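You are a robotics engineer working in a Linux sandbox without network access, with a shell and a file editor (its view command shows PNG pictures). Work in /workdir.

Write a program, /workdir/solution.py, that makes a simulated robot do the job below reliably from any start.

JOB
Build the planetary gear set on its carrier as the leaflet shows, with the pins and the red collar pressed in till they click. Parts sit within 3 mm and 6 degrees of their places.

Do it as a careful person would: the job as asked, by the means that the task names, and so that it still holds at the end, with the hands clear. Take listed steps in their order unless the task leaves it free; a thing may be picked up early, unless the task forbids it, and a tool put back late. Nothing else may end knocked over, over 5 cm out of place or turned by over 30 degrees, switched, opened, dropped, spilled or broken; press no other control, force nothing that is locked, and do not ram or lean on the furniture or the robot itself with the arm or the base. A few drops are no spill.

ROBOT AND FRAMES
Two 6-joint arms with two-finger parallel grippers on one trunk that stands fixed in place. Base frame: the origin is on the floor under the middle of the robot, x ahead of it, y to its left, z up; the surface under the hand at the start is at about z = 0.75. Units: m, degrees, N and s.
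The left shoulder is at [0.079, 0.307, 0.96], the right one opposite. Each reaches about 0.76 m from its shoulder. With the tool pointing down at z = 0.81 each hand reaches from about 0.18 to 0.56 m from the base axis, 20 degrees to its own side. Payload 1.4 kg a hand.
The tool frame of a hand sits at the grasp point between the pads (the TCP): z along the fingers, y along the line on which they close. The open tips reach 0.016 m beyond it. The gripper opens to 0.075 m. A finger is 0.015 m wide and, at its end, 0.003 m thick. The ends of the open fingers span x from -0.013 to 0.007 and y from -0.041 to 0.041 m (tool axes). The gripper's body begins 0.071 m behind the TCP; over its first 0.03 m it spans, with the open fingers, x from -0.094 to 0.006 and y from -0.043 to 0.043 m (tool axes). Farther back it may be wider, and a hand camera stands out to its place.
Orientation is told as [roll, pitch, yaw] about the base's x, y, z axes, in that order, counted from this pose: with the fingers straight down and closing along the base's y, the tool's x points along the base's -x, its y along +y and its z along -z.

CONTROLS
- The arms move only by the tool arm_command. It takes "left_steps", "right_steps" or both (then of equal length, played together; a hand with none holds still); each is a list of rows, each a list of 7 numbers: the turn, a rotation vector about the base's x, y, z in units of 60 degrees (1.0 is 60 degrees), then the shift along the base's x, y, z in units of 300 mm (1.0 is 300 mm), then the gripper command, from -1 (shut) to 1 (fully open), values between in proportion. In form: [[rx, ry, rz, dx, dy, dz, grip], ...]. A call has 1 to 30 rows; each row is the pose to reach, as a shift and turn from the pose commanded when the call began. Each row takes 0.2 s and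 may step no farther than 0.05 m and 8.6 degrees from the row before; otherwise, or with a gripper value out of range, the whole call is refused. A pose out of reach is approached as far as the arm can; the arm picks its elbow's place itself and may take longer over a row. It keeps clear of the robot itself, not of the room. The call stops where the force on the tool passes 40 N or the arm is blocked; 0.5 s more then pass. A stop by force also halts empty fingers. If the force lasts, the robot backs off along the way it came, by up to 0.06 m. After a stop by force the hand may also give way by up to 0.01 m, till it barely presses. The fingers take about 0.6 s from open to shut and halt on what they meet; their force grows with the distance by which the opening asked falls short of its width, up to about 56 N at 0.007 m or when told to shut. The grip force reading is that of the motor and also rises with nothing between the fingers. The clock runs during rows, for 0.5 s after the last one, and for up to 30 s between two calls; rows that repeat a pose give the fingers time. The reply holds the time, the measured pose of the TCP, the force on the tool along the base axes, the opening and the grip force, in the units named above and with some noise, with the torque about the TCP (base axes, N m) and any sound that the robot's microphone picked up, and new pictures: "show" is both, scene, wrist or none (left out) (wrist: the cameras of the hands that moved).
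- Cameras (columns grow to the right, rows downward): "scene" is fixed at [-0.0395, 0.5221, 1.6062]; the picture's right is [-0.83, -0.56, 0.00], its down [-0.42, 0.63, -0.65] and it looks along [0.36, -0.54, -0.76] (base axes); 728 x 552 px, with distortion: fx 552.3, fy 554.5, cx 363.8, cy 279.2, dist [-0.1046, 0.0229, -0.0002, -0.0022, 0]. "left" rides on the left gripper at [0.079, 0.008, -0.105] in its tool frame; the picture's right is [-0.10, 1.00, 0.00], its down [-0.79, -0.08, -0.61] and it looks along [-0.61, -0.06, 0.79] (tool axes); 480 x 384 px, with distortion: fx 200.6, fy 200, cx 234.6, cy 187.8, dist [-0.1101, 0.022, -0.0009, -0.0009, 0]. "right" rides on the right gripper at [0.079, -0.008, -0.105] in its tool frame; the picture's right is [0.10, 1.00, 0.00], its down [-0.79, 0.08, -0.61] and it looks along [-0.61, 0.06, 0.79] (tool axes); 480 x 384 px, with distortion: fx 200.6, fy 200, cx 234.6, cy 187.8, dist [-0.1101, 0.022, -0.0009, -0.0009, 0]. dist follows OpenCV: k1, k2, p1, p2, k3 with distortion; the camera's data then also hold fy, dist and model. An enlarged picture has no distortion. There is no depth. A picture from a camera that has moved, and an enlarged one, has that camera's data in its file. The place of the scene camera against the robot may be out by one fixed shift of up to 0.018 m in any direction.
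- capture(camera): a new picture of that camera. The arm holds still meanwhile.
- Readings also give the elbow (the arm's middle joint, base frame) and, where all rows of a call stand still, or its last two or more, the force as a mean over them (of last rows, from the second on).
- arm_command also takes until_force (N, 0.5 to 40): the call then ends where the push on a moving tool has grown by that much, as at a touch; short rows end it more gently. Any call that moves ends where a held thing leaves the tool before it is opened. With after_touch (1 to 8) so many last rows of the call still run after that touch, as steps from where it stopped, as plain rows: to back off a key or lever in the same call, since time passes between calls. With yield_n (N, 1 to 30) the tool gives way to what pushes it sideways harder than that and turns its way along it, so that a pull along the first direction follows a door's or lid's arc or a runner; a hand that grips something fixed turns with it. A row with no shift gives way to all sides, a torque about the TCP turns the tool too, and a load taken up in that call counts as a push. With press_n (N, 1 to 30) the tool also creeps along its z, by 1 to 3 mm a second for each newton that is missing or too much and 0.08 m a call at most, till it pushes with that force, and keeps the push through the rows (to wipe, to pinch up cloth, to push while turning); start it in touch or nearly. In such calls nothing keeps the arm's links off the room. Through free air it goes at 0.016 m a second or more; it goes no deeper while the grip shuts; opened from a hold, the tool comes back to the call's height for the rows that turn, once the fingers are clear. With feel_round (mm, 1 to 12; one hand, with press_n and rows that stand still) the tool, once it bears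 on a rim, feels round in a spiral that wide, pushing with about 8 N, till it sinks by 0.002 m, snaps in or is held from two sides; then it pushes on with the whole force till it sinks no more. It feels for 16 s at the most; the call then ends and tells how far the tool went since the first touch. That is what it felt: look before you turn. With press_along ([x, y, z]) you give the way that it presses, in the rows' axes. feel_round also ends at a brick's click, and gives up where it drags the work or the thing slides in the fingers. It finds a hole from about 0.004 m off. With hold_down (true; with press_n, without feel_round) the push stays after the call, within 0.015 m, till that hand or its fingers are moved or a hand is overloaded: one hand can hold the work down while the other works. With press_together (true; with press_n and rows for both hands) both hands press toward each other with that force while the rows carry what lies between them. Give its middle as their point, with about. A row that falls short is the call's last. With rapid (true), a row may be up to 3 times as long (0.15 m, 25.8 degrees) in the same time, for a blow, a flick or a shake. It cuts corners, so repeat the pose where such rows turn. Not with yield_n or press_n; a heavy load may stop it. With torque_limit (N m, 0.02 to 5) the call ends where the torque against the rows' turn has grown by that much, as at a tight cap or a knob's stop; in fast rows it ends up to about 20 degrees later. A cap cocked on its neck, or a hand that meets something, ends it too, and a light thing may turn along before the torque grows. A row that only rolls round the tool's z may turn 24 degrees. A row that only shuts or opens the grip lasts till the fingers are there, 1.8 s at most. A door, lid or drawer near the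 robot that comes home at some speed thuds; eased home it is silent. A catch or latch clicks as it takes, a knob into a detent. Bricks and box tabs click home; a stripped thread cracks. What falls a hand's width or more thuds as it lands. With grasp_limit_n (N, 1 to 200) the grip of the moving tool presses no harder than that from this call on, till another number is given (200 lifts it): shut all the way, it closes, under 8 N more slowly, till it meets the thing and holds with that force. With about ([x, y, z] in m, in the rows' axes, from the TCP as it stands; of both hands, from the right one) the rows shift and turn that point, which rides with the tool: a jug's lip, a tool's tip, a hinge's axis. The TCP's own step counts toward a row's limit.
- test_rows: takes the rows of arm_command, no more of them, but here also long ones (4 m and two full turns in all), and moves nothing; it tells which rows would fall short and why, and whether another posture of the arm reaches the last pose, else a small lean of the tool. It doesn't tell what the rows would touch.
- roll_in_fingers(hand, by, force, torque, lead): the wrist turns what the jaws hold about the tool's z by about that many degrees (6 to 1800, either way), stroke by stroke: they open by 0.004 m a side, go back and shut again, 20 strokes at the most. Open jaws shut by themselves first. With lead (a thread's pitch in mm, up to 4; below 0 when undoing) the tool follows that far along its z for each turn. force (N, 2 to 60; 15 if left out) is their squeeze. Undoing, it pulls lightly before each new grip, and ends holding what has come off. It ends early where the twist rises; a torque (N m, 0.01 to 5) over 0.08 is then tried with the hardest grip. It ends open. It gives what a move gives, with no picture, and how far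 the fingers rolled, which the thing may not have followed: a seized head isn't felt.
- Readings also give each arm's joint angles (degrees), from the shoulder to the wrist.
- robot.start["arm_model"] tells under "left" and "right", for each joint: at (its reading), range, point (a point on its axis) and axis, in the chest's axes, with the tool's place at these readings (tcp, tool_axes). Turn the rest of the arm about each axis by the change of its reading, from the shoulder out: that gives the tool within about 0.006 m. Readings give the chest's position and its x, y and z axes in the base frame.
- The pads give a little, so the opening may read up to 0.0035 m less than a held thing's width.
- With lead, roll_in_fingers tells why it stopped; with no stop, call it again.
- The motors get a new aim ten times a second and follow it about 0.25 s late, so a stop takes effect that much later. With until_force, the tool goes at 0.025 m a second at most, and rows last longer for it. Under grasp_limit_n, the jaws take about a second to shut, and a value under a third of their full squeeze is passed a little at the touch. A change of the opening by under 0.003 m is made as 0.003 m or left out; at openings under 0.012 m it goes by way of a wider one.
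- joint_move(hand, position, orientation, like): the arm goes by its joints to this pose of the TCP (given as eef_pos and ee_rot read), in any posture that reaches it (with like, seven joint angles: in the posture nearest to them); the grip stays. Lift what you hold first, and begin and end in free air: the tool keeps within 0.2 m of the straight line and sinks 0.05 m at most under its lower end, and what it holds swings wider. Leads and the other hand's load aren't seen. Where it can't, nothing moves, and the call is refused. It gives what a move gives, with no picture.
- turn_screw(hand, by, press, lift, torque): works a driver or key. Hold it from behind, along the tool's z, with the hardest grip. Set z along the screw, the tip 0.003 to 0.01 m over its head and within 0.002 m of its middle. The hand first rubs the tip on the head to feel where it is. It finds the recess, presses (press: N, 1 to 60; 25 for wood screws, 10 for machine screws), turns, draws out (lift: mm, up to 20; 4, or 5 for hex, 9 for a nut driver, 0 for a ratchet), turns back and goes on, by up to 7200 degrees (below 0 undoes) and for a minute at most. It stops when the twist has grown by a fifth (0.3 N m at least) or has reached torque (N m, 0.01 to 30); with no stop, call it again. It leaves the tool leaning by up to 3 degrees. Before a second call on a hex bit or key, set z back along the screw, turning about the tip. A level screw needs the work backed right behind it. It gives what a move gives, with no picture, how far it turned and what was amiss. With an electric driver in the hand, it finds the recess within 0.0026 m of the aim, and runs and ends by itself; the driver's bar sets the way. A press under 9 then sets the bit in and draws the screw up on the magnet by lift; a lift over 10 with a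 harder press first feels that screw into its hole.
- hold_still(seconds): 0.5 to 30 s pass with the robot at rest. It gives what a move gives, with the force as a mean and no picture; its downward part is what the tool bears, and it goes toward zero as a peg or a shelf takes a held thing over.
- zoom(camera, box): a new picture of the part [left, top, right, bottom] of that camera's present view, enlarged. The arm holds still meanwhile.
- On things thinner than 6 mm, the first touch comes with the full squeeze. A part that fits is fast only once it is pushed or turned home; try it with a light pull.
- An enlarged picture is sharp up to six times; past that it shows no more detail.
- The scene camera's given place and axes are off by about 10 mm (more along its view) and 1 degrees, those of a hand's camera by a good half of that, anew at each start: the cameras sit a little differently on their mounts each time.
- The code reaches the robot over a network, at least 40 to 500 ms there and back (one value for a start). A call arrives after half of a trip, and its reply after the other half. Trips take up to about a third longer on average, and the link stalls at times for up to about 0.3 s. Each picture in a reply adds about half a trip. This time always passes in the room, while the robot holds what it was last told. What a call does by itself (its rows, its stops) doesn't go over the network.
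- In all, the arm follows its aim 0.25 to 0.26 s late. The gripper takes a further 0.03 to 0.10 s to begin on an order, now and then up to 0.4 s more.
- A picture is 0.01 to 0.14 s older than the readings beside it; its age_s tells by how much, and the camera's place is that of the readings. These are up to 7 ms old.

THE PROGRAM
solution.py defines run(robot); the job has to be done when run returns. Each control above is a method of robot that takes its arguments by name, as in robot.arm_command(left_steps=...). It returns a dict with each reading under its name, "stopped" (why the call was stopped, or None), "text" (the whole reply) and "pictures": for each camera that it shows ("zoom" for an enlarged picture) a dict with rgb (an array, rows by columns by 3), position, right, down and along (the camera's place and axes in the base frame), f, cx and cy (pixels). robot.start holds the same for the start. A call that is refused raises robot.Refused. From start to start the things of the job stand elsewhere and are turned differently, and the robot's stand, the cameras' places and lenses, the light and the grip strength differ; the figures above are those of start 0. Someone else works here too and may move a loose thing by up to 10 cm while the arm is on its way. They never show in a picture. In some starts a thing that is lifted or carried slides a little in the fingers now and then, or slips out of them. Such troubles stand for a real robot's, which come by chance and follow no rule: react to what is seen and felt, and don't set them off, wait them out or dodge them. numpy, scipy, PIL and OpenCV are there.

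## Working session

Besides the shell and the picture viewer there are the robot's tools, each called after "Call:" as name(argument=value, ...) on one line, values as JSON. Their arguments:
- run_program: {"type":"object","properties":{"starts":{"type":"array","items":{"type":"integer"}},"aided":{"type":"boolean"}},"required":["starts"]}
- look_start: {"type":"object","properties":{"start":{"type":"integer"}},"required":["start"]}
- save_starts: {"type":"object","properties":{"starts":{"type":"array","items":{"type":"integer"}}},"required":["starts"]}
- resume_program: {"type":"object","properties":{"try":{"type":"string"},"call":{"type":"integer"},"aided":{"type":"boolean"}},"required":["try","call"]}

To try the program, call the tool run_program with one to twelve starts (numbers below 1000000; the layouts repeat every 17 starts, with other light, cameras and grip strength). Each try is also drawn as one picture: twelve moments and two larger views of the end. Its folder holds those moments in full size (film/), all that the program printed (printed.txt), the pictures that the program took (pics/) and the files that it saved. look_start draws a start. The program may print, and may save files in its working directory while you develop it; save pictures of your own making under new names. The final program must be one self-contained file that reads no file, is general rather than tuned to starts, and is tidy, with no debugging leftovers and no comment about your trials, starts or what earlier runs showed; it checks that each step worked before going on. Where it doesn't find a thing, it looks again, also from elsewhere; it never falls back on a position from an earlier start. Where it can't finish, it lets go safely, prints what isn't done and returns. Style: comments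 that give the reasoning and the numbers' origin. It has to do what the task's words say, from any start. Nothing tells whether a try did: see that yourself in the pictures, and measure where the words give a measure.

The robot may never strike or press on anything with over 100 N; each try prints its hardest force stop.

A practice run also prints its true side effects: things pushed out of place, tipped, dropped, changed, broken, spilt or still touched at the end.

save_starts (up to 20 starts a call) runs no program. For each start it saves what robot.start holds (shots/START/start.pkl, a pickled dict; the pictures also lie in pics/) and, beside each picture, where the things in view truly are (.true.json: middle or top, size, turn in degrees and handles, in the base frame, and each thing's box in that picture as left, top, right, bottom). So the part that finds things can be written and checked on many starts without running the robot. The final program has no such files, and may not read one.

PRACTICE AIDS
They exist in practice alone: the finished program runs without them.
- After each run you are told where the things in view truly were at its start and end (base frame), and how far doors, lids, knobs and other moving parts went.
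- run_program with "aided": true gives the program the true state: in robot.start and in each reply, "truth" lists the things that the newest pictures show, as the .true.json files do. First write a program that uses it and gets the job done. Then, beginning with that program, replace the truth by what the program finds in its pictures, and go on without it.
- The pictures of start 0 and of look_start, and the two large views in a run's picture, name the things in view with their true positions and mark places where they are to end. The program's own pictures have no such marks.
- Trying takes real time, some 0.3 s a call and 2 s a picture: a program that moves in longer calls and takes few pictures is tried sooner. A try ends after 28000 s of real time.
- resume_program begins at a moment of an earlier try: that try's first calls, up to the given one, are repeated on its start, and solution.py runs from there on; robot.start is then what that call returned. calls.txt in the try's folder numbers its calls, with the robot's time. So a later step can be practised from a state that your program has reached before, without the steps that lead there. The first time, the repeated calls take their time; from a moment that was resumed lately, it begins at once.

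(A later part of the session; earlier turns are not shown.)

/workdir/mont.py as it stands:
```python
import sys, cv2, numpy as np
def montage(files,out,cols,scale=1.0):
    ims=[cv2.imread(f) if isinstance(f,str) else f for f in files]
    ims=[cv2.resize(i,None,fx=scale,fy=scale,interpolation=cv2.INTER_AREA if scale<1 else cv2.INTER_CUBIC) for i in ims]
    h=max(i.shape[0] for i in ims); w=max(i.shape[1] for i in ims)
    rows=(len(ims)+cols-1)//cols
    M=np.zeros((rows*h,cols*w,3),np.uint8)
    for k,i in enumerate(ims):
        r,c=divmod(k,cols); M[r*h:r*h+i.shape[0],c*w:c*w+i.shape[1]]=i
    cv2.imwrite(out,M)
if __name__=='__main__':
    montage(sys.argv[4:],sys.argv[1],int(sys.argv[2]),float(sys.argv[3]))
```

Call:
run_program(starts=[4], aided=true)

```text
start 4: the program ran to its end; ended at 2 s after 8 calls; force stops 0; side effects: none; picture: runs/003_start4/film.png
truly, at the start (base frame, m): needle thrust bearing middle [0.345, 0.012, 0.764], turned -89.0 degrees; centre gear middle [0.348, -0.1, 0.761], turned 60.0 degrees; planet pinion middle [0.667, 0.331, 0.76], turned 5.0 degrees; planet pinion middle [0.497, 0.393, 0.76], turned -19.0 degrees; planet pinion middle [0.515, 0.179, 0.76], turned -156.0 degrees; planet pinion middle [0.506, 0.242, 0.76], turned 31.0 degrees; ring gear middle [0.482, -0.155, 0.76], turned 2.0 degrees; star plate middle [0.355, 0.106, 0.764], turned -45.0 degrees; pinion pin middle [0.546, 0.327, 0.756], turned -6.0 degrees; pinion pin middle [0.441, 0.196, 0.756], turned 169.0 degrees; pinion pin middle [0.315, 0.24, 0.756], turned 144.0 degrees; pinion pin middle [0.503, 0.451, 0.756], turned 104.0 degrees; lock collar middle [0.37, -0.207, 0.756], turned -96.0 degrees; planet carrier middle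 [0.51, 0.07, 0.786], turned -90.0 degrees; bore plug middle [0.36, 0.504, 0.76], turned -90.0 degrees; bore plug middle [0.36, 0.556, 0.76], turned -90.0 degrees
truly, at the end (base frame, m): needle thrust bearing middle [0.345, 0.012, 0.764], turned -89.0 degrees; centre gear middle [0.348, -0.1, 0.761], turned 60.0 degrees; planet pinion middle [0.667, 0.331, 0.76], turned 5.0 degrees; planet pinion middle [0.497, 0.393, 0.76], turned -19.0 degrees; planet pinion middle [0.515, 0.179, 0.76], turned -156.0 degrees; planet pinion middle [0.506, 0.242, 0.76], turned 31.0 degrees; ring gear middle [0.482, -0.155, 0.76], turned 2.0 degrees; star plate middle [0.355, 0.106, 0.764], turned -45.0 degrees; pinion pin middle [0.546, 0.327, 0.756], turned -6.0 degrees; pinion pin middle [0.441, 0.196, 0.756], turned 169.0 degrees; pinion pin middle [0.315, 0.24, 0.756], turned 144.0 degrees; pinion pin middle [0.503, 0.451, 0.756], turned 104.0 degrees; lock collar middle [0.37, -0.207, 0.756], turned -96.0 degrees; planet carrier middle [0.51, 0.07, 0.786], turned -90.0 degrees; bore plug middle [0.36, 0.504, 0.76], turned -90.0 degrees; bore plug middle [0.36, 0.556, 0.76], turned -90.0 degrees
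 'f': 3137.9, 'cx': 138.6, 'cy': -539.1, 'age_s': 0.084, 'rgb': (549, 728, 3)}
5.35 times; it has an f, cx and cy of its own
dict_keys(['stopped', 'text', '5.35 times; it has an f, cx and cy of its own', 'truth', 'pictures'])
[{'name': 'needle thrust bearing', 'centre': [0.345, 0.012, 0.764], 'size': [0.033, 0.033, 0.004], 'yaw': -89.0, 'tilt': 0, 'foot_top_z': [0.762, 0.766]}, {'name': 'centre gear', 'centre': [0.348, -0.1, 0.761], 'size': [0.044, 0.044, 0.022], 'yaw': 60.0, 'tilt': 0, 'foot_top_z': [0.75, 0.771]}, {'name': 'planet pinion', 'centre': [0.667, 0.331, 0.76], 'size': [0.033, 0.033, 0.02], 'yaw': 5.0, 'tilt': 0, 'foot_top_z': [0.75, 0.77]}, {'name': 'planet pinion', 'centre': [0.497, 0.393, 0.76], 'size': [0.033, 0.033, 0.02], 'yaw': -19.0, 'tilt': 0, 'foot_top_z': [0.75, 0.77]}, {'name': 'planet pinion', 'centre': [0.515, 0.179, 0.76], 'size': [0.033, 0.033, 0.02], 'yaw': -156.0, 'tilt': 0, 'foot_top_z': [0.75, 0.77]}, {'name': 'planet pinion', 'centre': [0.506, 0.242, 0.76], 'size': [0.033, 0.033, 0.02], 'yaw': 31.0, 'tilt': 0, 'foot_top_z': [0.75, 0.77]}, {'name': 'ring gear', 'centre': [0.482, -0.155, 0.76], 'size': [0.118, 0.118, 0.02], 'yaw': 2.0, 'tilt': 0, 'foot_top_z': [0.75, 0.77]}, {'name': 'star plate', 'centre': [0.355, 0.106, 0.764], 'size': [0.092, 0.092, 0.005], 'yaw': -45.0, 'tilt': 0, 'foot_top_z': [0.762, 0.767]}, {'name': 'pinion pin', 'centre': [0.546, 0.327, 0.756], 'size': [0.012, 0.012, 0.036], 'yaw': -6.0, 'tilt': 90, 'foot_top_z': [0.75, 0.762]}, {'name': 'pinion pin', 'centre': [0.441, 0.196, 0.756], 'size': [0.012, 0.012, 0.036], 'yaw': 169.0, 'tilt': 90, 'foot_top_z': [0.75, 0.762]}, {'name': 'pinion pin', 'centre': [0.315, 0.24, 0.756], 'size': [0.012, 0.012, 0.036], 'yaw': 144.0, 'tilt': 90, 'foot_top_z': [0.75, 0.762]}, {'name':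 'pinion pin', 'centre': [0.503, 0.451, 0.756], 'size': [0.012, 0.012, 0.036], 'yaw': 104.0, 'tilt': 90, 'foot_top_z': [0.75, 0.762]}, {'name': 'lock collar', 'centre': [0.37, -0.207, 0.756], 'size': [0.036, 0.036, 0.012], 'yaw': -96.0, 'tilt': 0, 'foot_top_z': [0.75, 0.762]}, {'name': 'planet carrier', 'centre': [0.51, 0.07, 0.786], 'size': [0.127, 0.127, 0.062], 'yaw': -90.0, 'tilt': 0, 'foot_top_z': [0.755, 0.817]}, {'name': 'bore plug', 'centre': [0.36, 0.504, 0.76], 'size': [0.024, 0.024, 0.02], 'yaw': -90.0, 'tilt': 0, 'foot_top_z': [0.75, 0.77]}, {'name': 'bore plug', 'centre': [0.36, 0.556, 0.76], 'size': [0.024, 0.024, 0.02], 'yaw': -90.0, 'tilt': 0, 'foot_top_z': [0.75, 0.77]}]
```

```bash
cd /workdir; ls -R runs/003_start4; head -c 1500 runs/003_start4/printed.txt; cat runs/003_start4/calls.txt; python3 mont.py v/a.png 2 1 runs/003_start4/pics/00[2-5]_zoom.png;  python3 mont.py v/b.png 3 0.9 runs/003_start4/pics/00[6-8]_zoom.png
```

```text
runs/003_start4:
calls.txt
film
film.png
pics
printed.txt
solution.py

runs/003_start4/film:
00_0s.png
01_0s.png
02_0s.png
03_0s.png
04_0s.png
05_0s.png
06_2s.png
07_2s.png
08_2s.png
09_2s.png
10_2s.png
11_2s.png

runs/003_start4/pics:
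000_left.json
000_left.png
000_right.json
000_right.png
000_scene.json
000_scene.png
001_zoom.json
001_zoom.png
002_zoom.json
002_zoom.png
003_zoom.json
003_zoom.png
004_zoom.json
004_zoom.png
005_zoom.json
005_zoom.png
006_zoom.json
006_zoom.png
007_zoom.json
007_zoom.png
008_zoom.json
008_zoom.png
['Refused', 'start']
{'position': array([ 0.2793, -0.5279,  1.4414]), 'right': array([ 0.9543, -0.299 ,  0.    ]), 'down': array([-0.2137, -0.6823, -0.6991]), 'along': array([ 0.209 ,  0.6672, -0.715 ]), 'f': 874.9, 'cx': 139.2, 'cy': 344.8, 'age_s': 0.078, 'rgb': (549, 728, 3)}
{'position': array([ 0.2793, -0.5279,  1.4414]), 'right': array([ 0.9543, -0.299 ,  0.    ]), 'down': array([-0.2137, -0.6823, -0.6991]), 'along': array([ 0.209 ,  0.6672, -0.715 ]), 'f': 2223.2, 'cx': -223.7, 'cy': 735.4, 'age_s': 0.091, 'rgb': (549, 728, 3)}
{'position': array([ 0.2793, -0.5279,  1.4414]), 'right': array([ 0.9543, -0.299 ,  0.    ]), 'down': array([-0.2137, -0.6823, -0.6991]), 'along': array([ 0.209 ,  0.6672, -0.715 ]), 'f': 2063.0, 'cx': -550.9, 'cy': 473.0, 'age_s': 0.091, 'rgb': (549, 728, 3)}
{'position': array([ 0.2793, -0.5279,  1.4414]), 'right': array([ 0.9543, -0.299 ,  0.    ]), 'down': array([-0.2137, -0.6823, -0.6991]), 'along': array([ 0.209 ,  0.6672, -0.715 ]), 'f': 2273.4, 'cx': -93.3, 'cy': 428.6, 'age_s': 0.091, 'rgb': (549, 728, 3)}
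{'position': array([ 0.2793, -0.5279,  1.4414]), 'right': array([ 0.9543, -0.299 ,  0.    ]), 'down': array([-0.2137, -0.6823, -0.6991]), 'along': array([ 0.209 ,  0.6672, -0.715 ]), 'f': 2088.5, 'cx': -407.7, 'cy': 179.6, 'age_s': 0.077, 'rgb': (549, 728, 3)}
{'position': array([ 0.2793, -0.5279,  1.4414]), 'right': array([ 0.9543, -0.299 ,  0.    ]), 'down': array([-0.2137, -0.6823, -0.6991]), 'along': array([ 0.209 ,  0.6672, -0.711 0.1 s zoom
2 0.5 s zoom
3 0.7 s zoom
4 0.9 s zoom
5 1.1 s zoom
6 1.3 s zoom
7 1.5 s zoom
8 1.7 s zoom
```

View /workdir/runs/003_start4/pics/001_zoom.png

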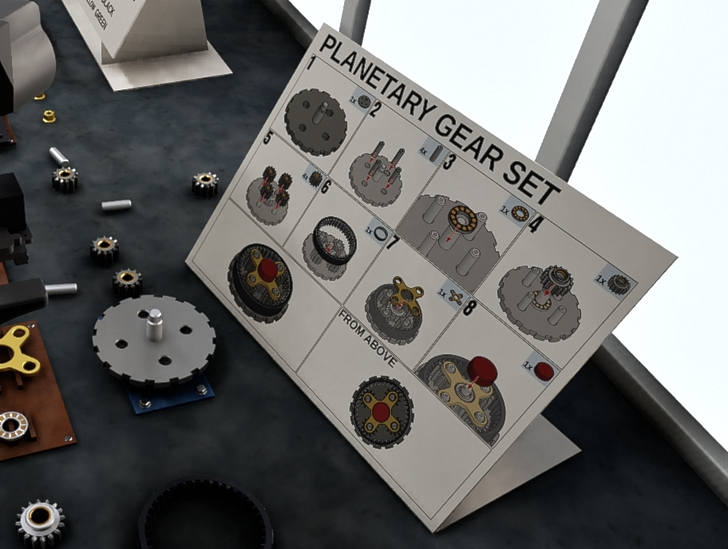

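View /workdir/v/a.png

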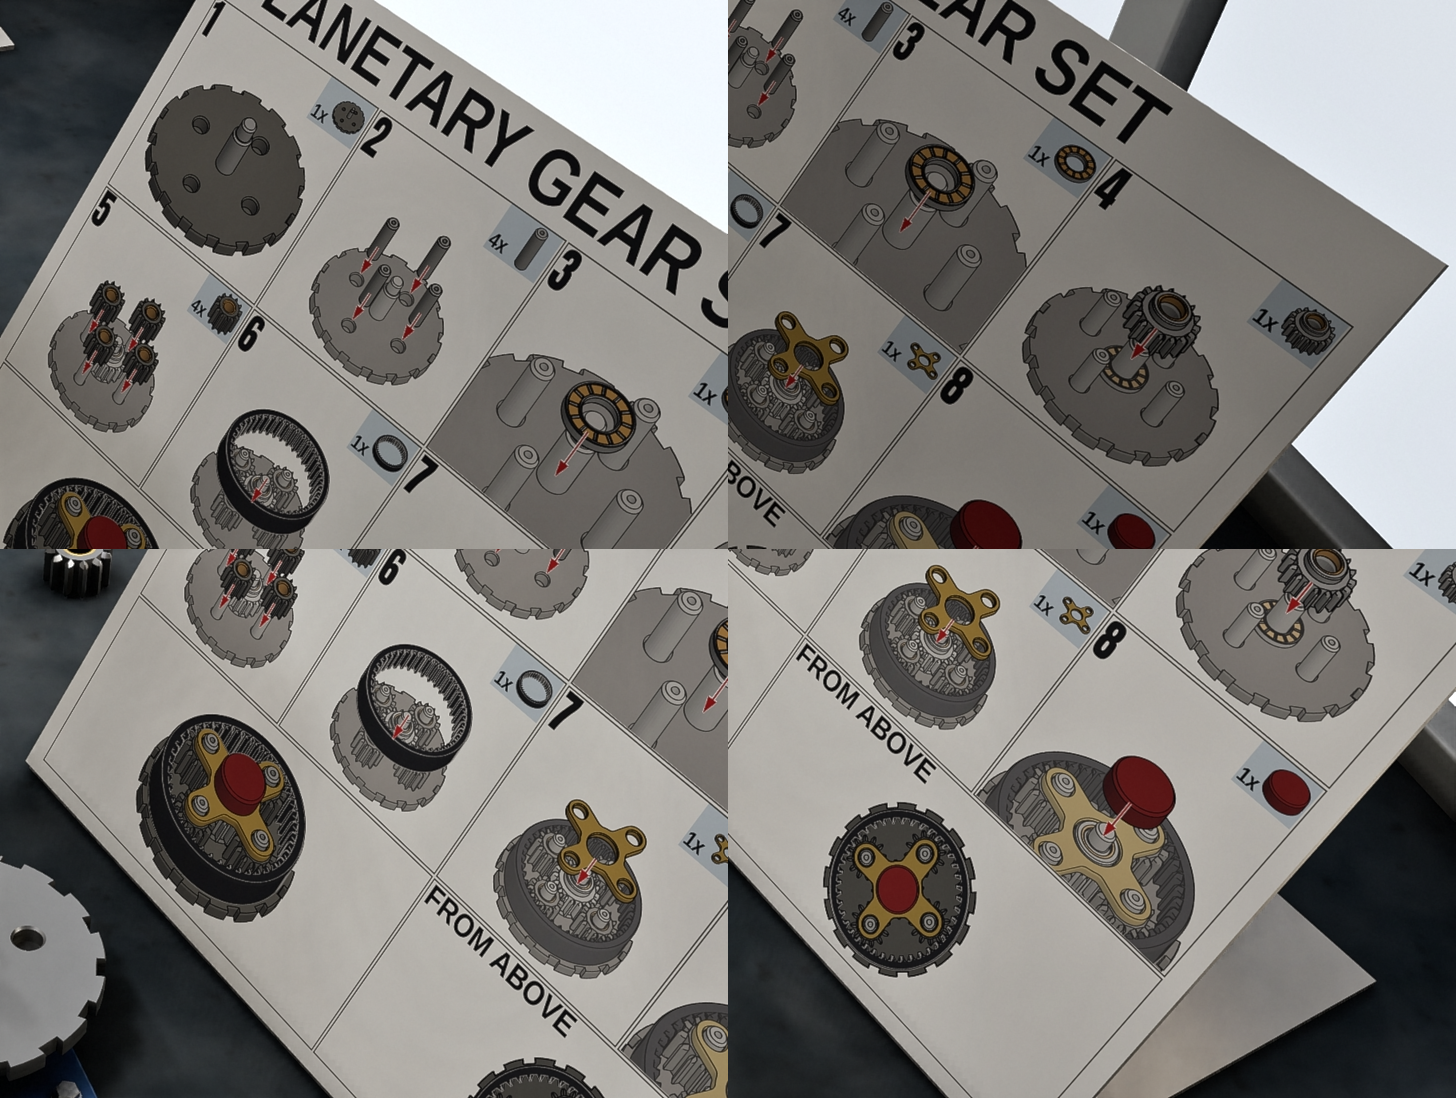

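View /workdir/v/b.png

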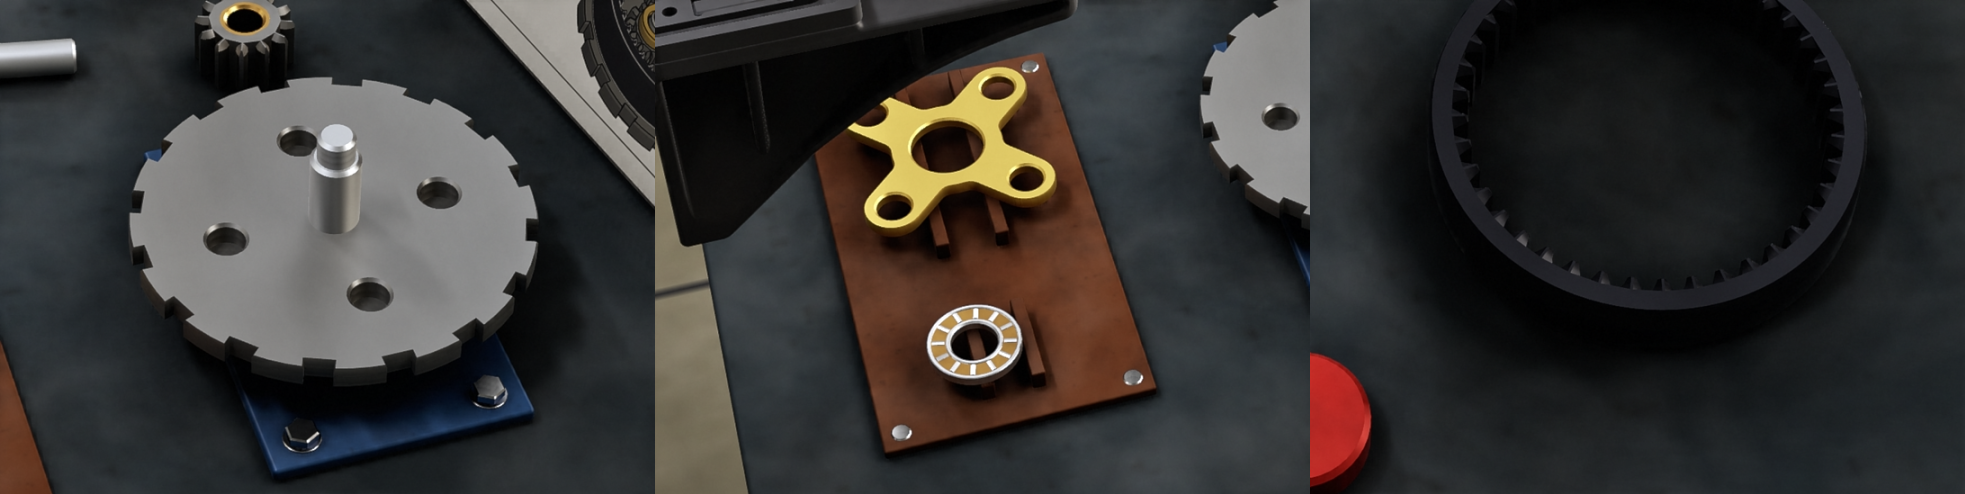

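```bash
cd /workdir
cat > kin.py <<'E'
import numpy as np
from scipy.spatial.transform import Rotation as Rot
R0=np.diag([-1.,1,-1])
def rv(v): return Rot.from_rotvec(v).as_matrix()
def vr(R): return Rot.from_matrix(R).as_rotvec()
def rpy2R(a): return Rot.from_euler('xyz',a,degrees=True).as_matrix()@R0
def R2rpy(R): return Rot.from_matrix(R@R0.T).as_euler('xyz',degrees=True)
class Chain:
    def __init__(s,start,side):
        m=start['arm_model'][side]; k=[0,1,3,4,5,6]
        c=np.array(start['chest position'])
        s.q0=np.radians(np.array(m['at'])[k]); s.lim=np.radians(np.array(m['range'])[k])
        s.pt=np.array(m['point'])[k]+c; s.ax=np.array(m['axis'])[k]; s.ax/=np.linalg.norm(s.ax,axis=1)[:,None]
        s.p0=np.array(m['tcp'])+c
        U,_,V=np.linalg.svd(np.array(m['tool_axes'])); s.Rt=(U@V)
        Rm=rpy2R(start[side+'_ee_rot'])
        if np.linalg.norm(s.Rt.T-Rm)<np.linalg.norm(s.Rt-Rm): s.Rt=s.Rt.T
    def fk(s,q,jac=False):
        R=np.eye(3); t=np.zeros(3); P=[];A=[]
        for i in range(6):
            P.append(R@s.pt[i]+t); A.append(R@s.ax[i])
            r=rv(s.ax[i]*(q[i]-s.q0[i]))
            t=R@(s.pt[i]-r@s.pt[i])+t; R=R@r
        p=R@s.p0+t; Rt=R@s.Rt
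        if not jac: return p,Rt
        P=np.array(P);A=np.array(A)
        return p,Rt,np.vstack([np.cross(A,p-P).T,A.T]),P,A
    def ik(s,p,R,q,n=40):
        q=np.array(q,float)
        for _ in range(n):
            a,B,J,_,_=s.fk(q,True)
            e=np.r_[p-a,0.2*vr(R@B.T)]
            if np.linalg.norm(e)<1e-6:break
            J[3:]*=0.2
            d=np.linalg.solve(J.T@J+1e-6*np.eye(6),J.T@e)
            q=np.clip(q+d*min(1,0.4/abs(d).max()),s.lim[:,0],s.lim[:,1])
        return q,np.linalg.norm(e)
E
cat > solution.py <<'E'
import numpy as np, os, sys, pickle, time
def run(robot):
    print(os.getcwd(), os.path.exists('/workdir/kin.py'))
    sys.path.insert(0,'/workdir')
    from kin import Chain,rv,vr,rpy2R,R2rpy
    np.set_printoptions(precision=4,suppress=True,linewidth=150)
    s=robot.start
    cmd={h:[np.array(s[h+'_eef_pos']),rpy2R(s[h+'_ee_rot'])] for h in('left','right')}
    def move(h,p,R,g=1,hold=1,**kw):
        d=np.array(p)-cmd[h][0]; w=vr(R@cmd[h][1].T)
        n=int(max(1,np.ceil(np.linalg.norm(d)/0.035),np.ceil(np.linalg.norm(w)/0.12)))
        rows=[list(np.r_[w*k/n/np.radians(60),d*k/n/0.3,g]) for k in range(1,n+1)]
        rows+=[rows[-1]]*hold
        r=robot.arm_command(**{h+'_steps':rows},**kw)
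        cmd[h]=[np.array(p),R]
        print('cmd',np.array(p),R2rpy(R),'err',1000*(np.array(r[h+'_eef_pos'])-p),np.degrees(vr(rpy2R(r[h+'_ee_rot'])@R.T)),r[h+'_joint angles'],r[h+'_ft_force'],r['stopped'])
        return r
    t=time.time()
    r=move('left',[0.45,0.1,0.90],rpy2R([0,-15,0]),show='wrist'); print(r['text']); print(r['truth'][:2]); print(time.time()-t)
    r=robot.zoom(camera='left',box=[140,60,340,220]); print(time.time()-t)
    r=move('left',[0.50,0.07,0.85],rpy2R([0,-15,-20]),show='both'); print(time.time()-t)
    r=robot.zoom(camera='left',box=[140,100,340,260])
    r=move('left',[0.50,0.07,0.85],rpy2R([0,-15,-20]),g=-1,hold=4,show='both')
    r=robot.zoom(camera='left',box=[190,150,290,230])
    r=robot.zoom(camera='scene',box=[280,130,460,330])
    R=rpy2R([0,-15,-20])
    for d in ([.001,0,0],[.001,0,0],[.001,0,0],[.001,0,0],[-.001,0,0],[-.001,0,0],[-.001,0,0],[-.001,0,0],[0,0,.002],[0,0,.002],[0,0,.002],[0,0,.002],[0,0,.002],[0,.002,0],[0,.002,0],[0,.002,0],[0,-.002,0],[0,-.002,0],[0,-.002,0]):
        move('left',cmd['left'][0]+d,R,g=-1)
    print(time.time()-t)
    r=robot.test_rows(left_steps=[[0,0,0,0.5,0,0,1]]); print(r['text'],r.keys())
    r=robot.hold_still(seconds=2); print(r['text'])
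E
```

```text
(no output)
```

Call:
run_program(starts=[4], aided=true)

```text
start 4: the program ran to its end; ended at 30 s after 28 calls; force stops 0; side effects: none; picture: runs/004_start4/film.png
truly, at the start (base frame, m): needle thrust bearing middle [0.345, 0.012, 0.764], turned -89.0 degrees; centre gear middle [0.348, -0.1, 0.761], turned 60.0 degrees; planet pinion middle [0.667, 0.331, 0.76], turned 5.0 degrees; planet pinion middle [0.497, 0.393, 0.76], turned -19.0 degrees; planet pinion middle [0.515, 0.179, 0.76], turned -156.0 degrees; planet pinion middle [0.506, 0.242, 0.76], turned 31.0 degrees; ring gear middle [0.482, -0.155, 0.76], turned 2.0 degrees; star plate middle [0.355, 0.106, 0.764], turned -45.0 degrees; pinion pin middle [0.546, 0.327, 0.756], turned -6.0 degrees; pinion pin middle [0.441, 0.196, 0.756], turned 169.0 degrees; pinion pin middle [0.315, 0.24, 0.756], turned 144.0 degrees; pinion pin middle [0.503, 0.451, 0.756], turned 104.0 degrees; lock collar middle [0.37, -0.207, 0.756], turned -96.0 degrees; planet carrier middle [0.51, 0.07, 0.786], turned -90.0 degrees; bore plug middle [0.36, 0.504, 0.76], turned -90.0 degrees; bore plug middle [0.36, 0.556, 0.76], turned -90.0 degrees
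truly, at the end (base frame, m): needle thrust bearing middle [0.345, 0.012, 0.764], turned -89.0 degrees; centre gear middle [0.348, -0.1, 0.761], turned 60.0 degrees; planet pinion middle [0.667, 0.331, 0.76], turned 5.0 degrees; planet pinion middle [0.497, 0.393, 0.76], turned -19.0 degrees; planet pinion middle [0.515, 0.179, 0.76], turned -156.0 degrees; planet pinion middle [0.506, 0.242, 0.76], turned 31.0 degrees; ring gear middle [0.482, -0.155, 0.76], turned 2.0 degrees; star plate middle [0.355, 0.106, 0.764], turned -45.0 degrees; pinion pin middle [0.546, 0.327, 0.756], turned -6.0 degrees; pinion pin middle [0.441, 0.196, 0.756], turned 169.0 degrees; pinion pin middle [0.315, 0.24, 0.756], turned 144.0 degrees; pinion pin middle [0.503, 0.451, 0.756], turned 104.0 degrees; lock collar middle [0.37, -0.207, 0.756], turned -96.0 degrees; planet carrier middle [0.51, 0.07, 0.786], turned -90.0 degrees; leaflet middle [0.73, 0.016, 0.883], turned -78.0 degrees
5   0.07  0.854] [  0. -15. -20.] err [-0.6  1.8 -6.7] [0.3524 0.404  0.1509] [27.5, 51.9, 0.0, 59.0, 54.7, 92.1, 7.4] [1.3, 0.0, 0.4] None
cmd [0.5   0.07  0.856] [  0. -15. -20.] err [-0.8  1.6 -5.1] [0.3185 0.3097 0.0511] [27.6, 51.6, 0.0, 58.9, 55.1, 92.1, 7.4] [0.5, 0.9, -1.6] None
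cmd [0.5   0.07  0.858] [  0. -15. -20.] err [-0.8  1.3 -5.3] [0.3528 0.4037 0.0509] [27.6, 51.6, 0.0, 58.5, 55.6, 92.1, 7.4] [-0.7, 0.4, -0.8] None
cmd [0.5  0.07 0.86] [  0. -15. -20.] err [-1.3  1.6 -5.9] [0.3528 0.4037 0.0509] [27.6, 51.4, 0.0, 58.5, 55.7, 92.1, 7.4] [-0.5, 0.2, 0.3] None
cmd [0.5   0.072 0.86 ] [  0. -15. -20.] err [-0.2  0.4 -4.2] [0.2499 0.1221 0.1514] [27.4, 51.2, 0.0, 58.5, 55.7, 92.1, 7.3] [1.9, -1.4, -0.4] None
cmd [0.5   0.074 0.86 ] [  0. -15. -20.] err [ 0.1 -0.5 -3.2] [ 0.3066 -0.0052  0.0774] [27.3, 51.0, 0.0, 58.6, 55.7, 92.1, 7.1] [1.6, -0.5, 0.3] None
cmd [0.5   0.076 0.86 ] [  0. -15. -20.] err [ 0.4 -1.3 -3.3] [0.3408 0.0888 0.0771] [27.2, 51.0, 0.0, 58.7, 55.7, 92.1, 7.0] [1.3, -0.4, -0.4] None
cmd [0.5   0.074 0.86 ] [  0. -15. -20.] err [-0.3 -0.3 -3.4] [ 0.3409  0.0885 -0.0229] [27.3, 51.0, 0.0, 58.7, 55.7, 92.1, 7.0] [1.3, -0.8, -0.2] None
cmd [0.5   0.072 0.86 ] [  0. -15. -20.] err [-0.8  0.8 -3. ] [ 0.341   0.0882 -0.1229] [27.4, 51.0, 0.0, 58.6, 55.8, 92.1, 7.0] [-1.6, 0.9, -0.4] None
cmd [0.5  0.07 0.86] [  0. -15. -20.] err [1. 1. 0.] [ 0.1128 -0.2541 -0.0479] [27.5, 51.0, 0.0, 57.9, 56.0, 92.1, 7.2] [-1.4, 0.9, -0.4] None
11.333882331848145
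left hand would fall short: row 1 (row 1: the arm can't take that pose from this posture; short by 0.106 m and 0.0 degrees; no clear posture reaches the last pose from here) dict_keys(['stopped', 'text', 'left hand would fall short', 'truth', 'pictures'])
time_s: 30.0
left_eef_pos: [0.501, 0.0709, 0.86]
left_ee_rot: [0.2, -15.3, -20.1]
left_ft_force: [-1.0, 2.2, 0.6]
left_mean force: [-1.12, 0.86, -0.19]
left_torque: [0.02, 0.0, -0.02]
left_finger_gap: 0.0
left_finger_force: 44.1
left_joint angles: [27.5, 51.0, 0.0, 57.9, 56.0, 92.1, 7.2]
left_elbow: [0.2601, 0.1958, 1.1259]
right_eef_pos: [0.2682, -0.0525, 0.9859]
right_ee_rot: [0.0, -0.2, 0.2]
right_ft_force: [0.1, 0.5, 0.5]
right_mean force: [0.2, 0.05, 0.1]
right_torque: [0.01, -0.01, 0.0]
right_finger_gap: 0.0751
right_finger_force: 0.1
right_joint angles: [44.5, 17.9, 0.0, 82.4, 79.6, 90.2, 44.3]
right_elbow: [0.132, -0.229, 1.2109]
chest position: [-0.0, -0.0, 0.9599]
chest axes: [[1.0, 0.0, 0.0], [0.0, 1.0, 0.0], [0.0, 0.0, 1.0]]
```

```bash
cd /workdir; cut -c1-400 runs/004_start4/printed.txt | head -48; ls runs/004_start4/pics/*.png; cd runs/004_start4/pics; python3 ../../../mont.py ../../../v/a.png 3 0.9 003_scene.png 003_left.png 004_zoom.png 005_left.png 006_zoom.png 007_zoom.png
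```

```text
/workdir/runs/004_start4 True
cmd [0.45 0.1  0.9 ] [  0. -15.   0.] err [-1.2  1.   2.5] [-0.0966  0.2    -0.0257] [27.0, 34.4, 0.0, 76.5, 55.8, 96.5, 26.3] [-1.8, 1.5, -0.4] None
time_s: 2.2
left_eef_pos: [0.4488, 0.101, 0.9025]
left_ee_rot: [-0.1, -14.8, 0.0]
left_ft_force: [-1.8, 1.5, -0.4]
left_torque: [0.0, 0.01, 0.01]
left_finger_gap: 0.0751
left_finger_force: 0.0
left_joint angles: [27.0, 34.4, 0.0, 76.5, 55.8, 96.5, 26.3]
left_elbow: [0.2109, 0.223, 1.178]
right_eef_pos: [0.2683, -0.0526, 0.9859]
right_ee_rot: [0.0, -0.2, 0.2]
right_ft_force: [-0.3, 0.4, -0.1]
right_torque: [-0.01, -0.02, 0.01]
right_finger_gap: 0.0751
right_finger_force: 0.0
right_joint angles: [44.5, 17.9, 0.0, 82.5, 79.6, 90.2, 44.3]
right_elbow: [0.132, -0.229, 1.2109]
left joints allow a turn about the tool's z of: [80.0, -90.0]
chest position: [-0.0, -0.0, 0.9599]
chest axes: [[1.0, 0.0, 0.0], [0.0, 1.0, 0.0], [0.0, 0.0, 1.0]]
[{'name': 'needle thrust bearing', 'centre': [0.345, 0.012, 0.764], 'size': [0.033, 0.033, 0.004], 'yaw': -89.0, 'tilt': 0, 'foot_top_z': [0.762, 0.766]}, {'name': 'centre gear', 'centre': [0.348, -0.1, 0.761], 'size': [0.044, 0.044, 0.022], 'yaw': 60.0, 'tilt': 0, 'foot_top_z': [0.75, 0.771]}]
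0.9834957122802734
1.4744067192077637
cmd [0.5  0.07 0.85] [  0. -15. -20.] err [-0.6  1.6  1.6] [ 0.0909 -0.0327  0.4259] [27.5, 51.0, 0.0, 59.7, 54.3, 92.1, 7.6] [-2.7, 1.6, -0.1] None
2.663770914077759
cmd [0.5  0.07 0.85] [  0. -15. -20.] err [-0.6  1.2  1.6] [ 0.0569 -0.1268  0.326 ] [27.6, 51.0, 0.0, 59.8, 54.3, 92.2, 7.6] [-0.3, 0.6, -0.3] None
cmd [0.501 0.07  0.85 ] [  0. -15. -20.] err [0.9 0.4 0.8] [-0.0114 -0.3149  0.2261] [27.5, 51.6, 0.0, 58.9, 54.4, 92.1, 7.4] [-2.2, 0.5, 0.5] None
cmd [0.502 0.07  0.85 ] [  0. -15. -20.] err [ 1.1 -0.1  0.9] [-0.0114 -0.3149  0.2261] [27.5, 51.9, 0.0, 58.5, 54.5, 92.1, 7.4] [-1.5, 1.0, -0.2] None
cmd [0.503 0.07  0.85 ] [  0. -15. -20.] err [ 0.1 -0.1  0.9] [-0.0114 -0.3149  0.2261] [27.5, 51.9, 0.0, 58.4, 54.5, 92.1, 7.4] [-0.8, 0.4, -0.1] None
cmd [0.504 0.07  0.85 ] [  0. -15. -20.] err [ 0.1 -0.6  1.9] [-0.0454 -0.409   0.2262] [27.5, 52.2, 0.0, 57.6, 55.0, 92.1, 7.4] [-2.3, 0.9, 0.1] None
cmd [0.503 0.07  0.85 ] [  0. -15. -20.] err [ 1.1 -0.4  1.9] [-0.0454 -0.409   0.2262] [27.5, 52.2, 0.0, 57.6, 55.0, 92.1, 7.4] [0.7, -0.1, 0.0] None
cmd [0.502 0.07  0.85 ] [  0. -15. -20.] err [1.  0.1 0.4] [ 0.1474 -0.1599  0.1519] [27.5, 52.1, 0.0, 58.0, 54.8, 92.1, 7.4] [1.2, -0.7, -0.4] None
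cmd [0.501 0.07  0.85 ] [  0. -15. -20.] err [1.9 0.1 0.4] [ 0.1474 -0.1599  0.1519] [27.5, 52.1, 0.0, 58.0, 54.8, 92.1, 7.4] [0.4, -0.9, 0.3] None
cmd [0.5  0.07 0.85] [  0. -15. -20.] err [-0.2  1.5 -3.2] [0.3524 0.404  0.1509] [27.5, 52.0, 0.0, 59.1, 54.6, 92.1, 7.4] [2.1, -1.8, -0.4] None
cmd [0.5   0.07  0.852] [  0. -15. -20.] err [ 0.   1.4 -4.7] [0.3182 0.31   0.1511] [27.5, 51.9, 0.0, 59.0, 54.6, 92.1, 7.4] [0.6, -0.4, -0.2] None
cmd [0.5   0.07  0.854] [  0. -15. -20.] err [-0.6  1.8 -6.7] [0.3524 0.404  0.1509] [27.5, 51.9, 0.0, 59.0, 54.7, 92.1, 7.4] [1.3, 0.0, 0.4] None
cmd [0.5   0.07  0.856] [  0. -15. -20.] err [-0.8  1.6 -5.1] [0.3185 0.3097 0.0511] [27.6, 51.6, 0.0, 58.9, 55.1, 92.1, 7.4] [0.5, 0.9, -1.6] None
cmd [0.5   0.07  0.858] [  0. -15. -20.] err [-0.8  1.3 -5.3] [0.3528 0.4037 0.0509] [27.6, 51.6, 0.0, 58.5, 55.6, 92.1, 7.4] [-0.7, 0.4, -0.8] None
cmd [0.5  0.07 0.86] [  0. -15. -20.] err [-1.3  1.6 -5.9] [0.3528 0.4037 0.0509] [27.6, 51.4, 0.0, 58.5, 55.7, 92.1, 7.4] [-0.5, 0.2, 0.3] None
cmd [0.5   0.072 0.86 ] [  0. -15. -20.] err [-0.2  0.4 -4.2] [0.2499 0.1221 0.1514] [27.4, 51.2, 0.0, 58.5, 55.7, 92.1, 7.3] [1.9, -1.4, -0.4] None
cmd [0.5   0.074 0.86 ] [  0. -15. -20.] err [ 0.1 -0.5 -3.2] [ 0.3066 -0.0052  0.0774] [27.3, 51.0, 0.0, 58.6, 55.7, 92.1, 7.1] [1.6, -0.5, 0.3] None
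cmd [0.5   0.076 0.86 ] [  0. -15. -20.] err [ 0.4 -1.3 -3.3] [0.3408 0.0888 0.0771] [27.2, 51.0, 0.0, 58.7, 55.7, 92.1, 7.0] [1.3, -0.4, -0.4] None
cmd [0.5   0.074 0.86 ] [  0. -15. -20.] err [-0.3 -0.3 -3.4] [ 0.3409  0.0885 -0.0229] [27.3, 51.0, 0.0, 58.7, 55.7, 92.1, 7.0] [1.3, -0.8, -0.2] None
cmd [0.5   0.072 0.86 ] [  0. -15. -20.] err [-0.8  0.8 -3. ] [ 0.341   0.0882 -0.1229] [27.4, 51.0, 0.0, 58.6, 55.8, 92.1, 7.0] [-1.6, 0.9, -0.4] None
cmd [0.5  0.07 0.86] [  0. -15. -20.] err [1. 1. 0.] [ 0.1128 -0.2541 -0.0479] [27.5, 51.0, 0.0, 57.9, 56.0, 92.1, 7.2] [-1.4, 0.9, -0.4] None
11.333882331848145
runs/004_start4/pics/000_left.png
runs/004_start4/pics/000_right.png
runs/004_start4/pics/000_scene.png
runs/004_start4/pics/001_left.png
runs/004_start4/pics/002_zoom.png
runs/004_start4/pics/003_left.png
runs/004_start4/pics/003_scene.png
runs/004_start4/pics/004_zoom.png
runs/004_start4/pics/005_left.png
runs/004_start4/pics/005_scene.png
runs/004_start4/pics/006_zoom.png
runs/004_start4/pics/007_zoom.png
```

View /workdir/v/a.png

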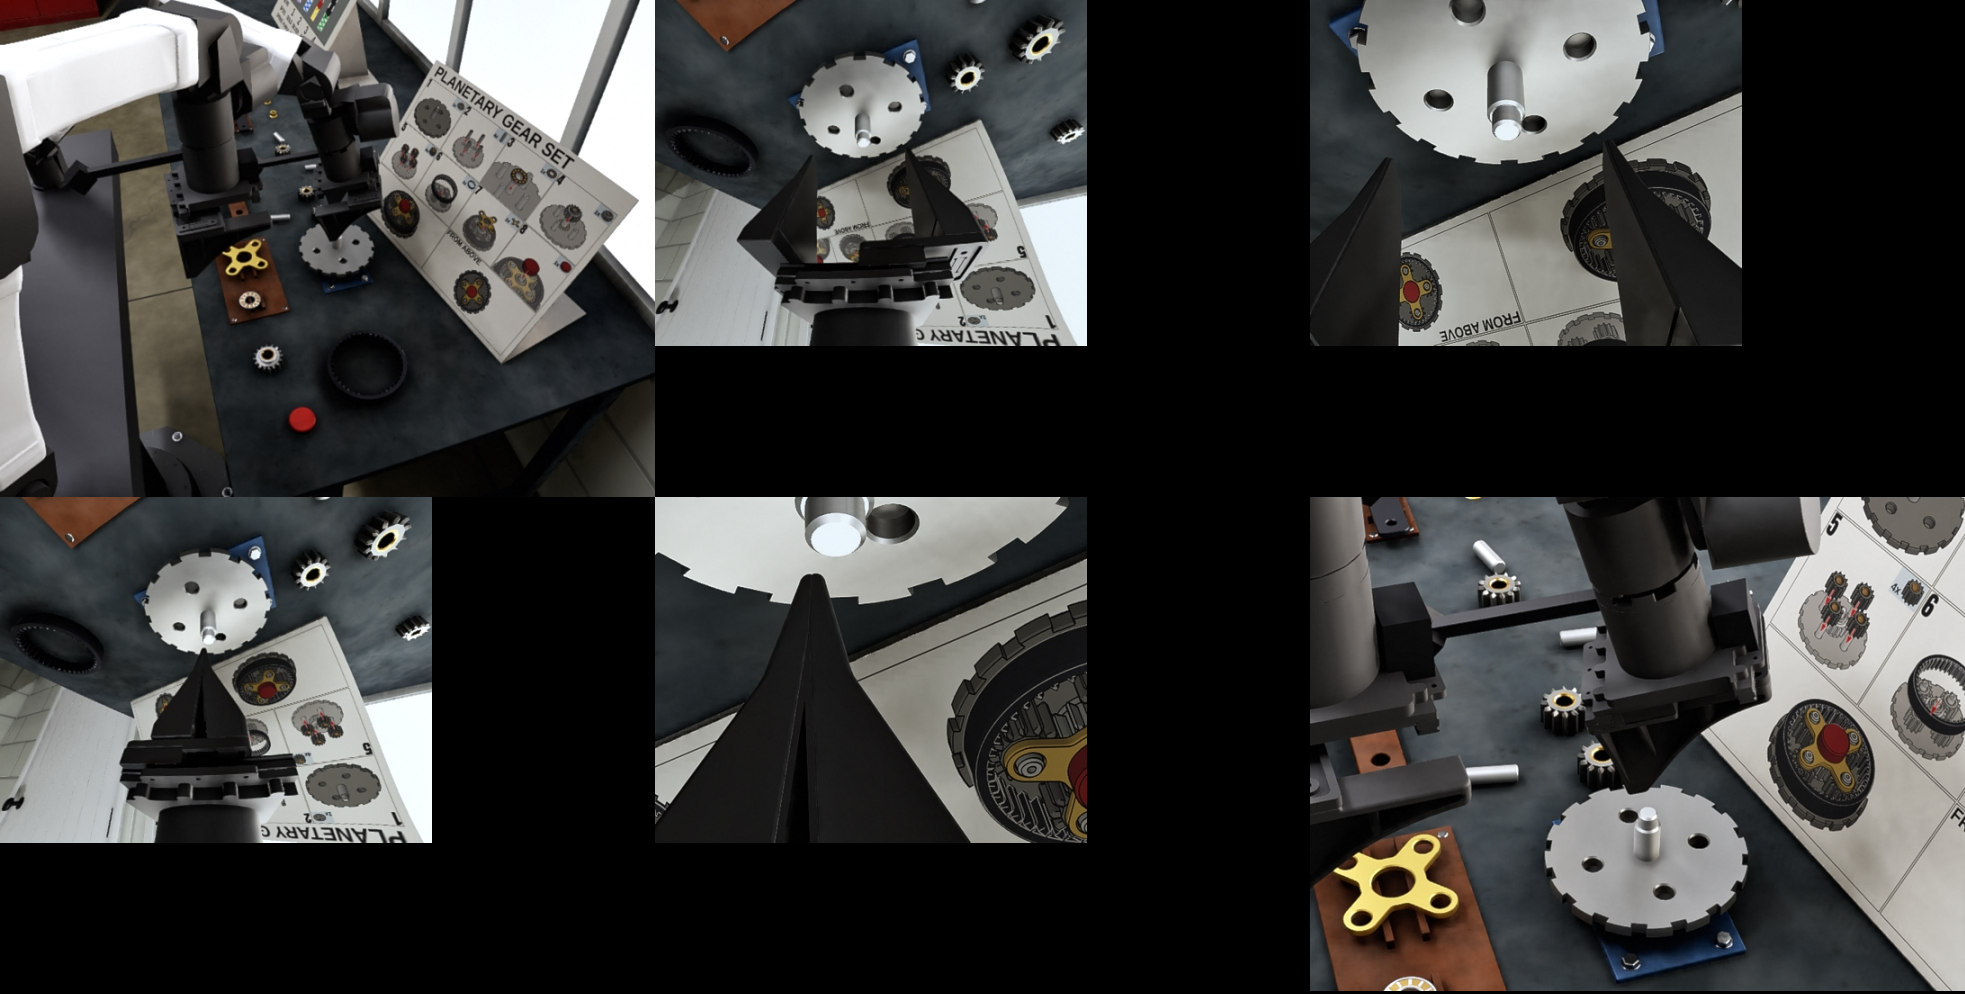

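```bash
cd /workdir; cat > reach.py <<'E'
import pickle,numpy as np
from kin import *
s=pickle.load(open('shots/0/start.pkl','rb'))
C=Chain(s,'left')
print(np.degrees(C.q0)); 
for q in ([0,0,90,0,90,0],[0,90,0,0,90,0],[0,90,15,0,90,0]):
    p,R,J,P,A=C.fk(np.radians(q),True); print(q,p.round(4),R2rpy(R).round(1)); print(P.round(4).tolist(),A.round(3).tolist())
def ok(D,psi,th,z=0.79):
    p=np.array([0.06+D,0.3,z]);R=rpy2R([0,th,psi])
    best=None
    for q0 in ([0,40,80,50,90,np.clip(-psi,-110,110)],[0,40,80,50,90,np.clip(psi,-110,110)]):
        q,e=C.ik(p,R,np.radians(q0),30)
        if e<1e-4 and (q-C.lim[:,0]).min()>0.04 and (C.lim[:,1]-q).min()>0.04 and q[2]>np.radians(28): return q
for th in (-55,-45,-30,-15,0,20,38,50):
    out=[]
    for psi in (0,30,60,90,105,120,135,150):
        Ds=[D for D in np.arange(0.14,0.78,0.02) if ok(D,psi,th) is not None]
        out.append('%.2f-%.2f'%(min(Ds),max(Ds)) if Ds else '   --    ')
    print('%4d'%th,*out)
E
time python3 reach.py
```

```text
[-21.65   5.59  97.79  76.81  90.74 -21.62]
[0, 0, 90, 0, 90, 0] [0.5653 0.3001 1.2399] [-141.7  -90.   141.7]
[[0.0601, 0.3001, 0.919], [0.0801, 0.3001, 0.9599], [0.0801, 0.3, 1.2239], [0.3251, 0.3001, 1.2839], [0.399, 0.3001, 1.3234], [0.4344, 0.3001, 1.2839]] [[0.0, 0.0, -1.0], [-0.0, 1.0, 0.0], [-0.0, 1.0, -0.0], [-0.0, 1.0, -0.0], [-0.0, -0.0, 1.0], [-1.0, -0.0, -0.0]]
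[0, 90, 0, 0, 90, 0] [0.8293 0.3001 0.976 ] [-141.7  -90.   141.7]
[[0.0601, 0.3001, 0.919], [0.0801, 0.3001, 0.9599], [0.3441, 0.3001, 0.9599], [0.589, 0.3001, 1.0199], [0.663, 0.3001, 1.0595], [0.6983, 0.3001, 1.02]] [[0.0, 0.0, -1.0], [-0.0, 1.0, 0.0], [-0.0, 1.0, -0.0], [-0.0, 1.0, 0.0], [-0.0, -0.0, 1.0], [-1.0, -0.0, -0.0]]
[0, 90, 15, 0, 90, 0] [0.8169 0.3001 0.8499] [ -0. -75.   0.]
[[0.0601, 0.3001, 0.919], [0.0801, 0.3001, 0.9599], [0.3441, 0.3001, 0.9599], [0.5962, 0.3001, 0.9545], [0.6779, 0.3001, 0.9735], [0.7018, 0.3001, 0.9262]] [[0.0, 0.0, -1.0], [-0.0, 1.0, 0.0], [-0.0, 1.0, -0.0], [-0.0, 1.0, -0.0], [0.259, 0.0, 0.966], [-0.966, -0.0, 0.259]]
 -55 0.30-0.70 0.26-0.68 0.16-0.60 0.42-0.48    --        --        --        --    
 -45 0.26-0.66 0.22-0.64 0.14-0.58 0.26-0.50    --        --        --        --    
 -30 0.18-0.60 0.16-0.58 0.14-0.56 0.14-0.52 0.32-0.48    --        --        --    
 -15 0.14-0.54 0.14-0.54 0.14-0.52 0.14-0.52 0.14-0.52    --        --        --    
   0 0.14-0.48 0.14-0.48 0.14-0.50 0.14-0.52 0.14-0.52 0.14-0.52    --        --    
  20 0.14-0.38 0.14-0.40 0.14-0.44 0.14-0.50 0.14-0.54 0.14-0.58 0.16-0.24    --    
  38 0.14-0.28 0.14-0.30 0.14-0.38 0.14-0.48 0.14-0.54 0.14-0.60 0.14-0.30    --    
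  50 0.14-0.22 0.14-0.24 0.14-0.32 0.14-0.48 0.14-0.54 0.14-0.60 0.14-0.30 0.14-0.14
real	0m13.668s
user	0m13.669s
sys	0m0.048s
```

```bash
cd /workdir; cat > dev.py <<'E'
import numpy as np, pickle, cv2
from kin import *
np.set_printoptions(precision=4,suppress=True,linewidth=170)
def camR(p): return np.array([p['right'],p['down'],p['along']],float).T
class Arm:
    def __init__(s,robot,h,start=None):
        s.r=robot;s.h=h; st=start or robot.start
        s.C=Chain(st,h); s.p=np.array(st[h+'_eef_pos']); s.R=rpy2R(st[h+'_ee_rot']); s.g=1; s.q=s.C.q0.copy()
        pic=st['pictures'][h]; s.pic0=pic
        s.camp=s.R.T@(pic['position']-s.p); s.camR=s.R.T@camR(pic); s.log=[]; s.last=st
    def move(s,p,R,g=None,hold=1,step=0.04,**kw):
        g=s.g if g is None else g; s.g=g
        d=np.array(p)-s.p; w=vr(R@s.R.T)
        n=int(max(1,np.ceil(np.linalg.norm(d)/step),np.ceil(np.linalg.norm(w)/(0.13*step/0.04))))
        if n>29-hold:
            s.move(s.p+d/2,rv(w/2)@s.R,g,0,step); return s.move(p,R,g,hold,step,**kw)
        rows=[[float(x) for x in np.r_[w*k/n/np.radians(60),d*k/n/0.3,g]] for k in range(1,n+1)]
        rows+=[rows[-1]]*hold
        r=s.r.arm_command(**{s.h+'_steps':rows},**kw)
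        s.p=np.array(p,float); s.R=R; s.last=r
        if r['stopped']: print('STOP',r['stopped'])
        return r
    def meas(s): return np.array(s.last[s.h+'_eef_pos']),rpy2R(s.last[s.h+'_ee_rot'])
    def tcp_for(s,T,R,d,up=0.4):
        v=np.array([0,-up,1.]);v/=np.linalg.norm(v)
        return np.array(T)-R@(s.camp+s.camR@v*d)
    def reach(s,p,R):
        q,e=s.C.ik(p,R,s.q,60)
        return e<1e-4 and (q-s.C.lim[:,0]).min()>0.04 and (s.C.lim[:,1]-q).min()>0.04 and q[2]>np.radians(25)
    def zoom(s,T,rad,tag=''):
        p,R=s.meas(); c=(R@s.camR).T@(np.array(T)-p-R@s.camp); P=s.pic0
        u=cv2.projectPoints(c[None],np.zeros(3),np.zeros(3),np.array([[P['f'],0,P['cx']],[0,P['fy'],P['cy']],[0,0,1]]),P['dist'])[0].ravel()
        w=P['f']*rad/c[2]
        box=[max(0,u[0]-1.25*w),max(0,u[1]-w),min(480,u[0]+1.25*w),min(384,u[1]+w)]
        z=s.r.zoom(camera=s.h,box=[int(b) for b in box])['pictures']['zoom']
        s.log.append(dict(tag=tag,h=s.h,cmd=(s.p.copy(),s.R.copy()),read={k:v for k,v in s.last.items() if k not in('pictures','truth','text')},pic=z,box=box))
        return z
E
cat > solution.py <<'E'
import sys; sys.path.insert(0,'/workdir')
from dev import *
def run(robot):
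    L=Arm(robot,'left');R=Arm(robot,'right')
    T=[t for t in robot.start['truth'] if t['name']=='star plate'][0]['centre']
    c=np.array([round(T[0]+0.155,2),round(T[1]-0.036,2),0.785])
    R.move([0.3,-0.4,0.98],R0); L.move([0.3,0.4,0.98],R0)
    rng=np.random.default_rng(0)
    for A,sg in((L,1),(R,-1)):
        az=np.degrees(np.arctan2(c[1]-0.3*sg,c[0]-0.06))
        for psi,th,d in [(0,0,.25),(0,-15,.2),(0,-30,.2),(0,-40,.22),(30,-30,.2),(30,-10,.25),(60,-10,.22),(60,15,.24),(30,20,.26),(0,15,.26),(0,-15,.2),(-30,-30,.2),(-30,-10,.25),(-60,-10,.22),(-60,15,.24),(-30,10,.24),(0,-15,.2),(0,-15,.3),(0,-15,.2)]:
            Rm=rpy2R([0,th,az+psi]); p=A.tcp_for(c,Rm,d,0.35)
            if p[2]<0.85 or not A.reach(p,Rm): print('skip',psi,th,p); continue
            A.move(p,Rm); A.zoom(c,0.085,'carrier')
        A.move([0.3,0.4*sg,0.98],R0)
    pickle.dump(dict(start=robot.start,log=L.log+R.log,c=c),open('log.pkl','wb'))
E
```

```text
(no output)
```

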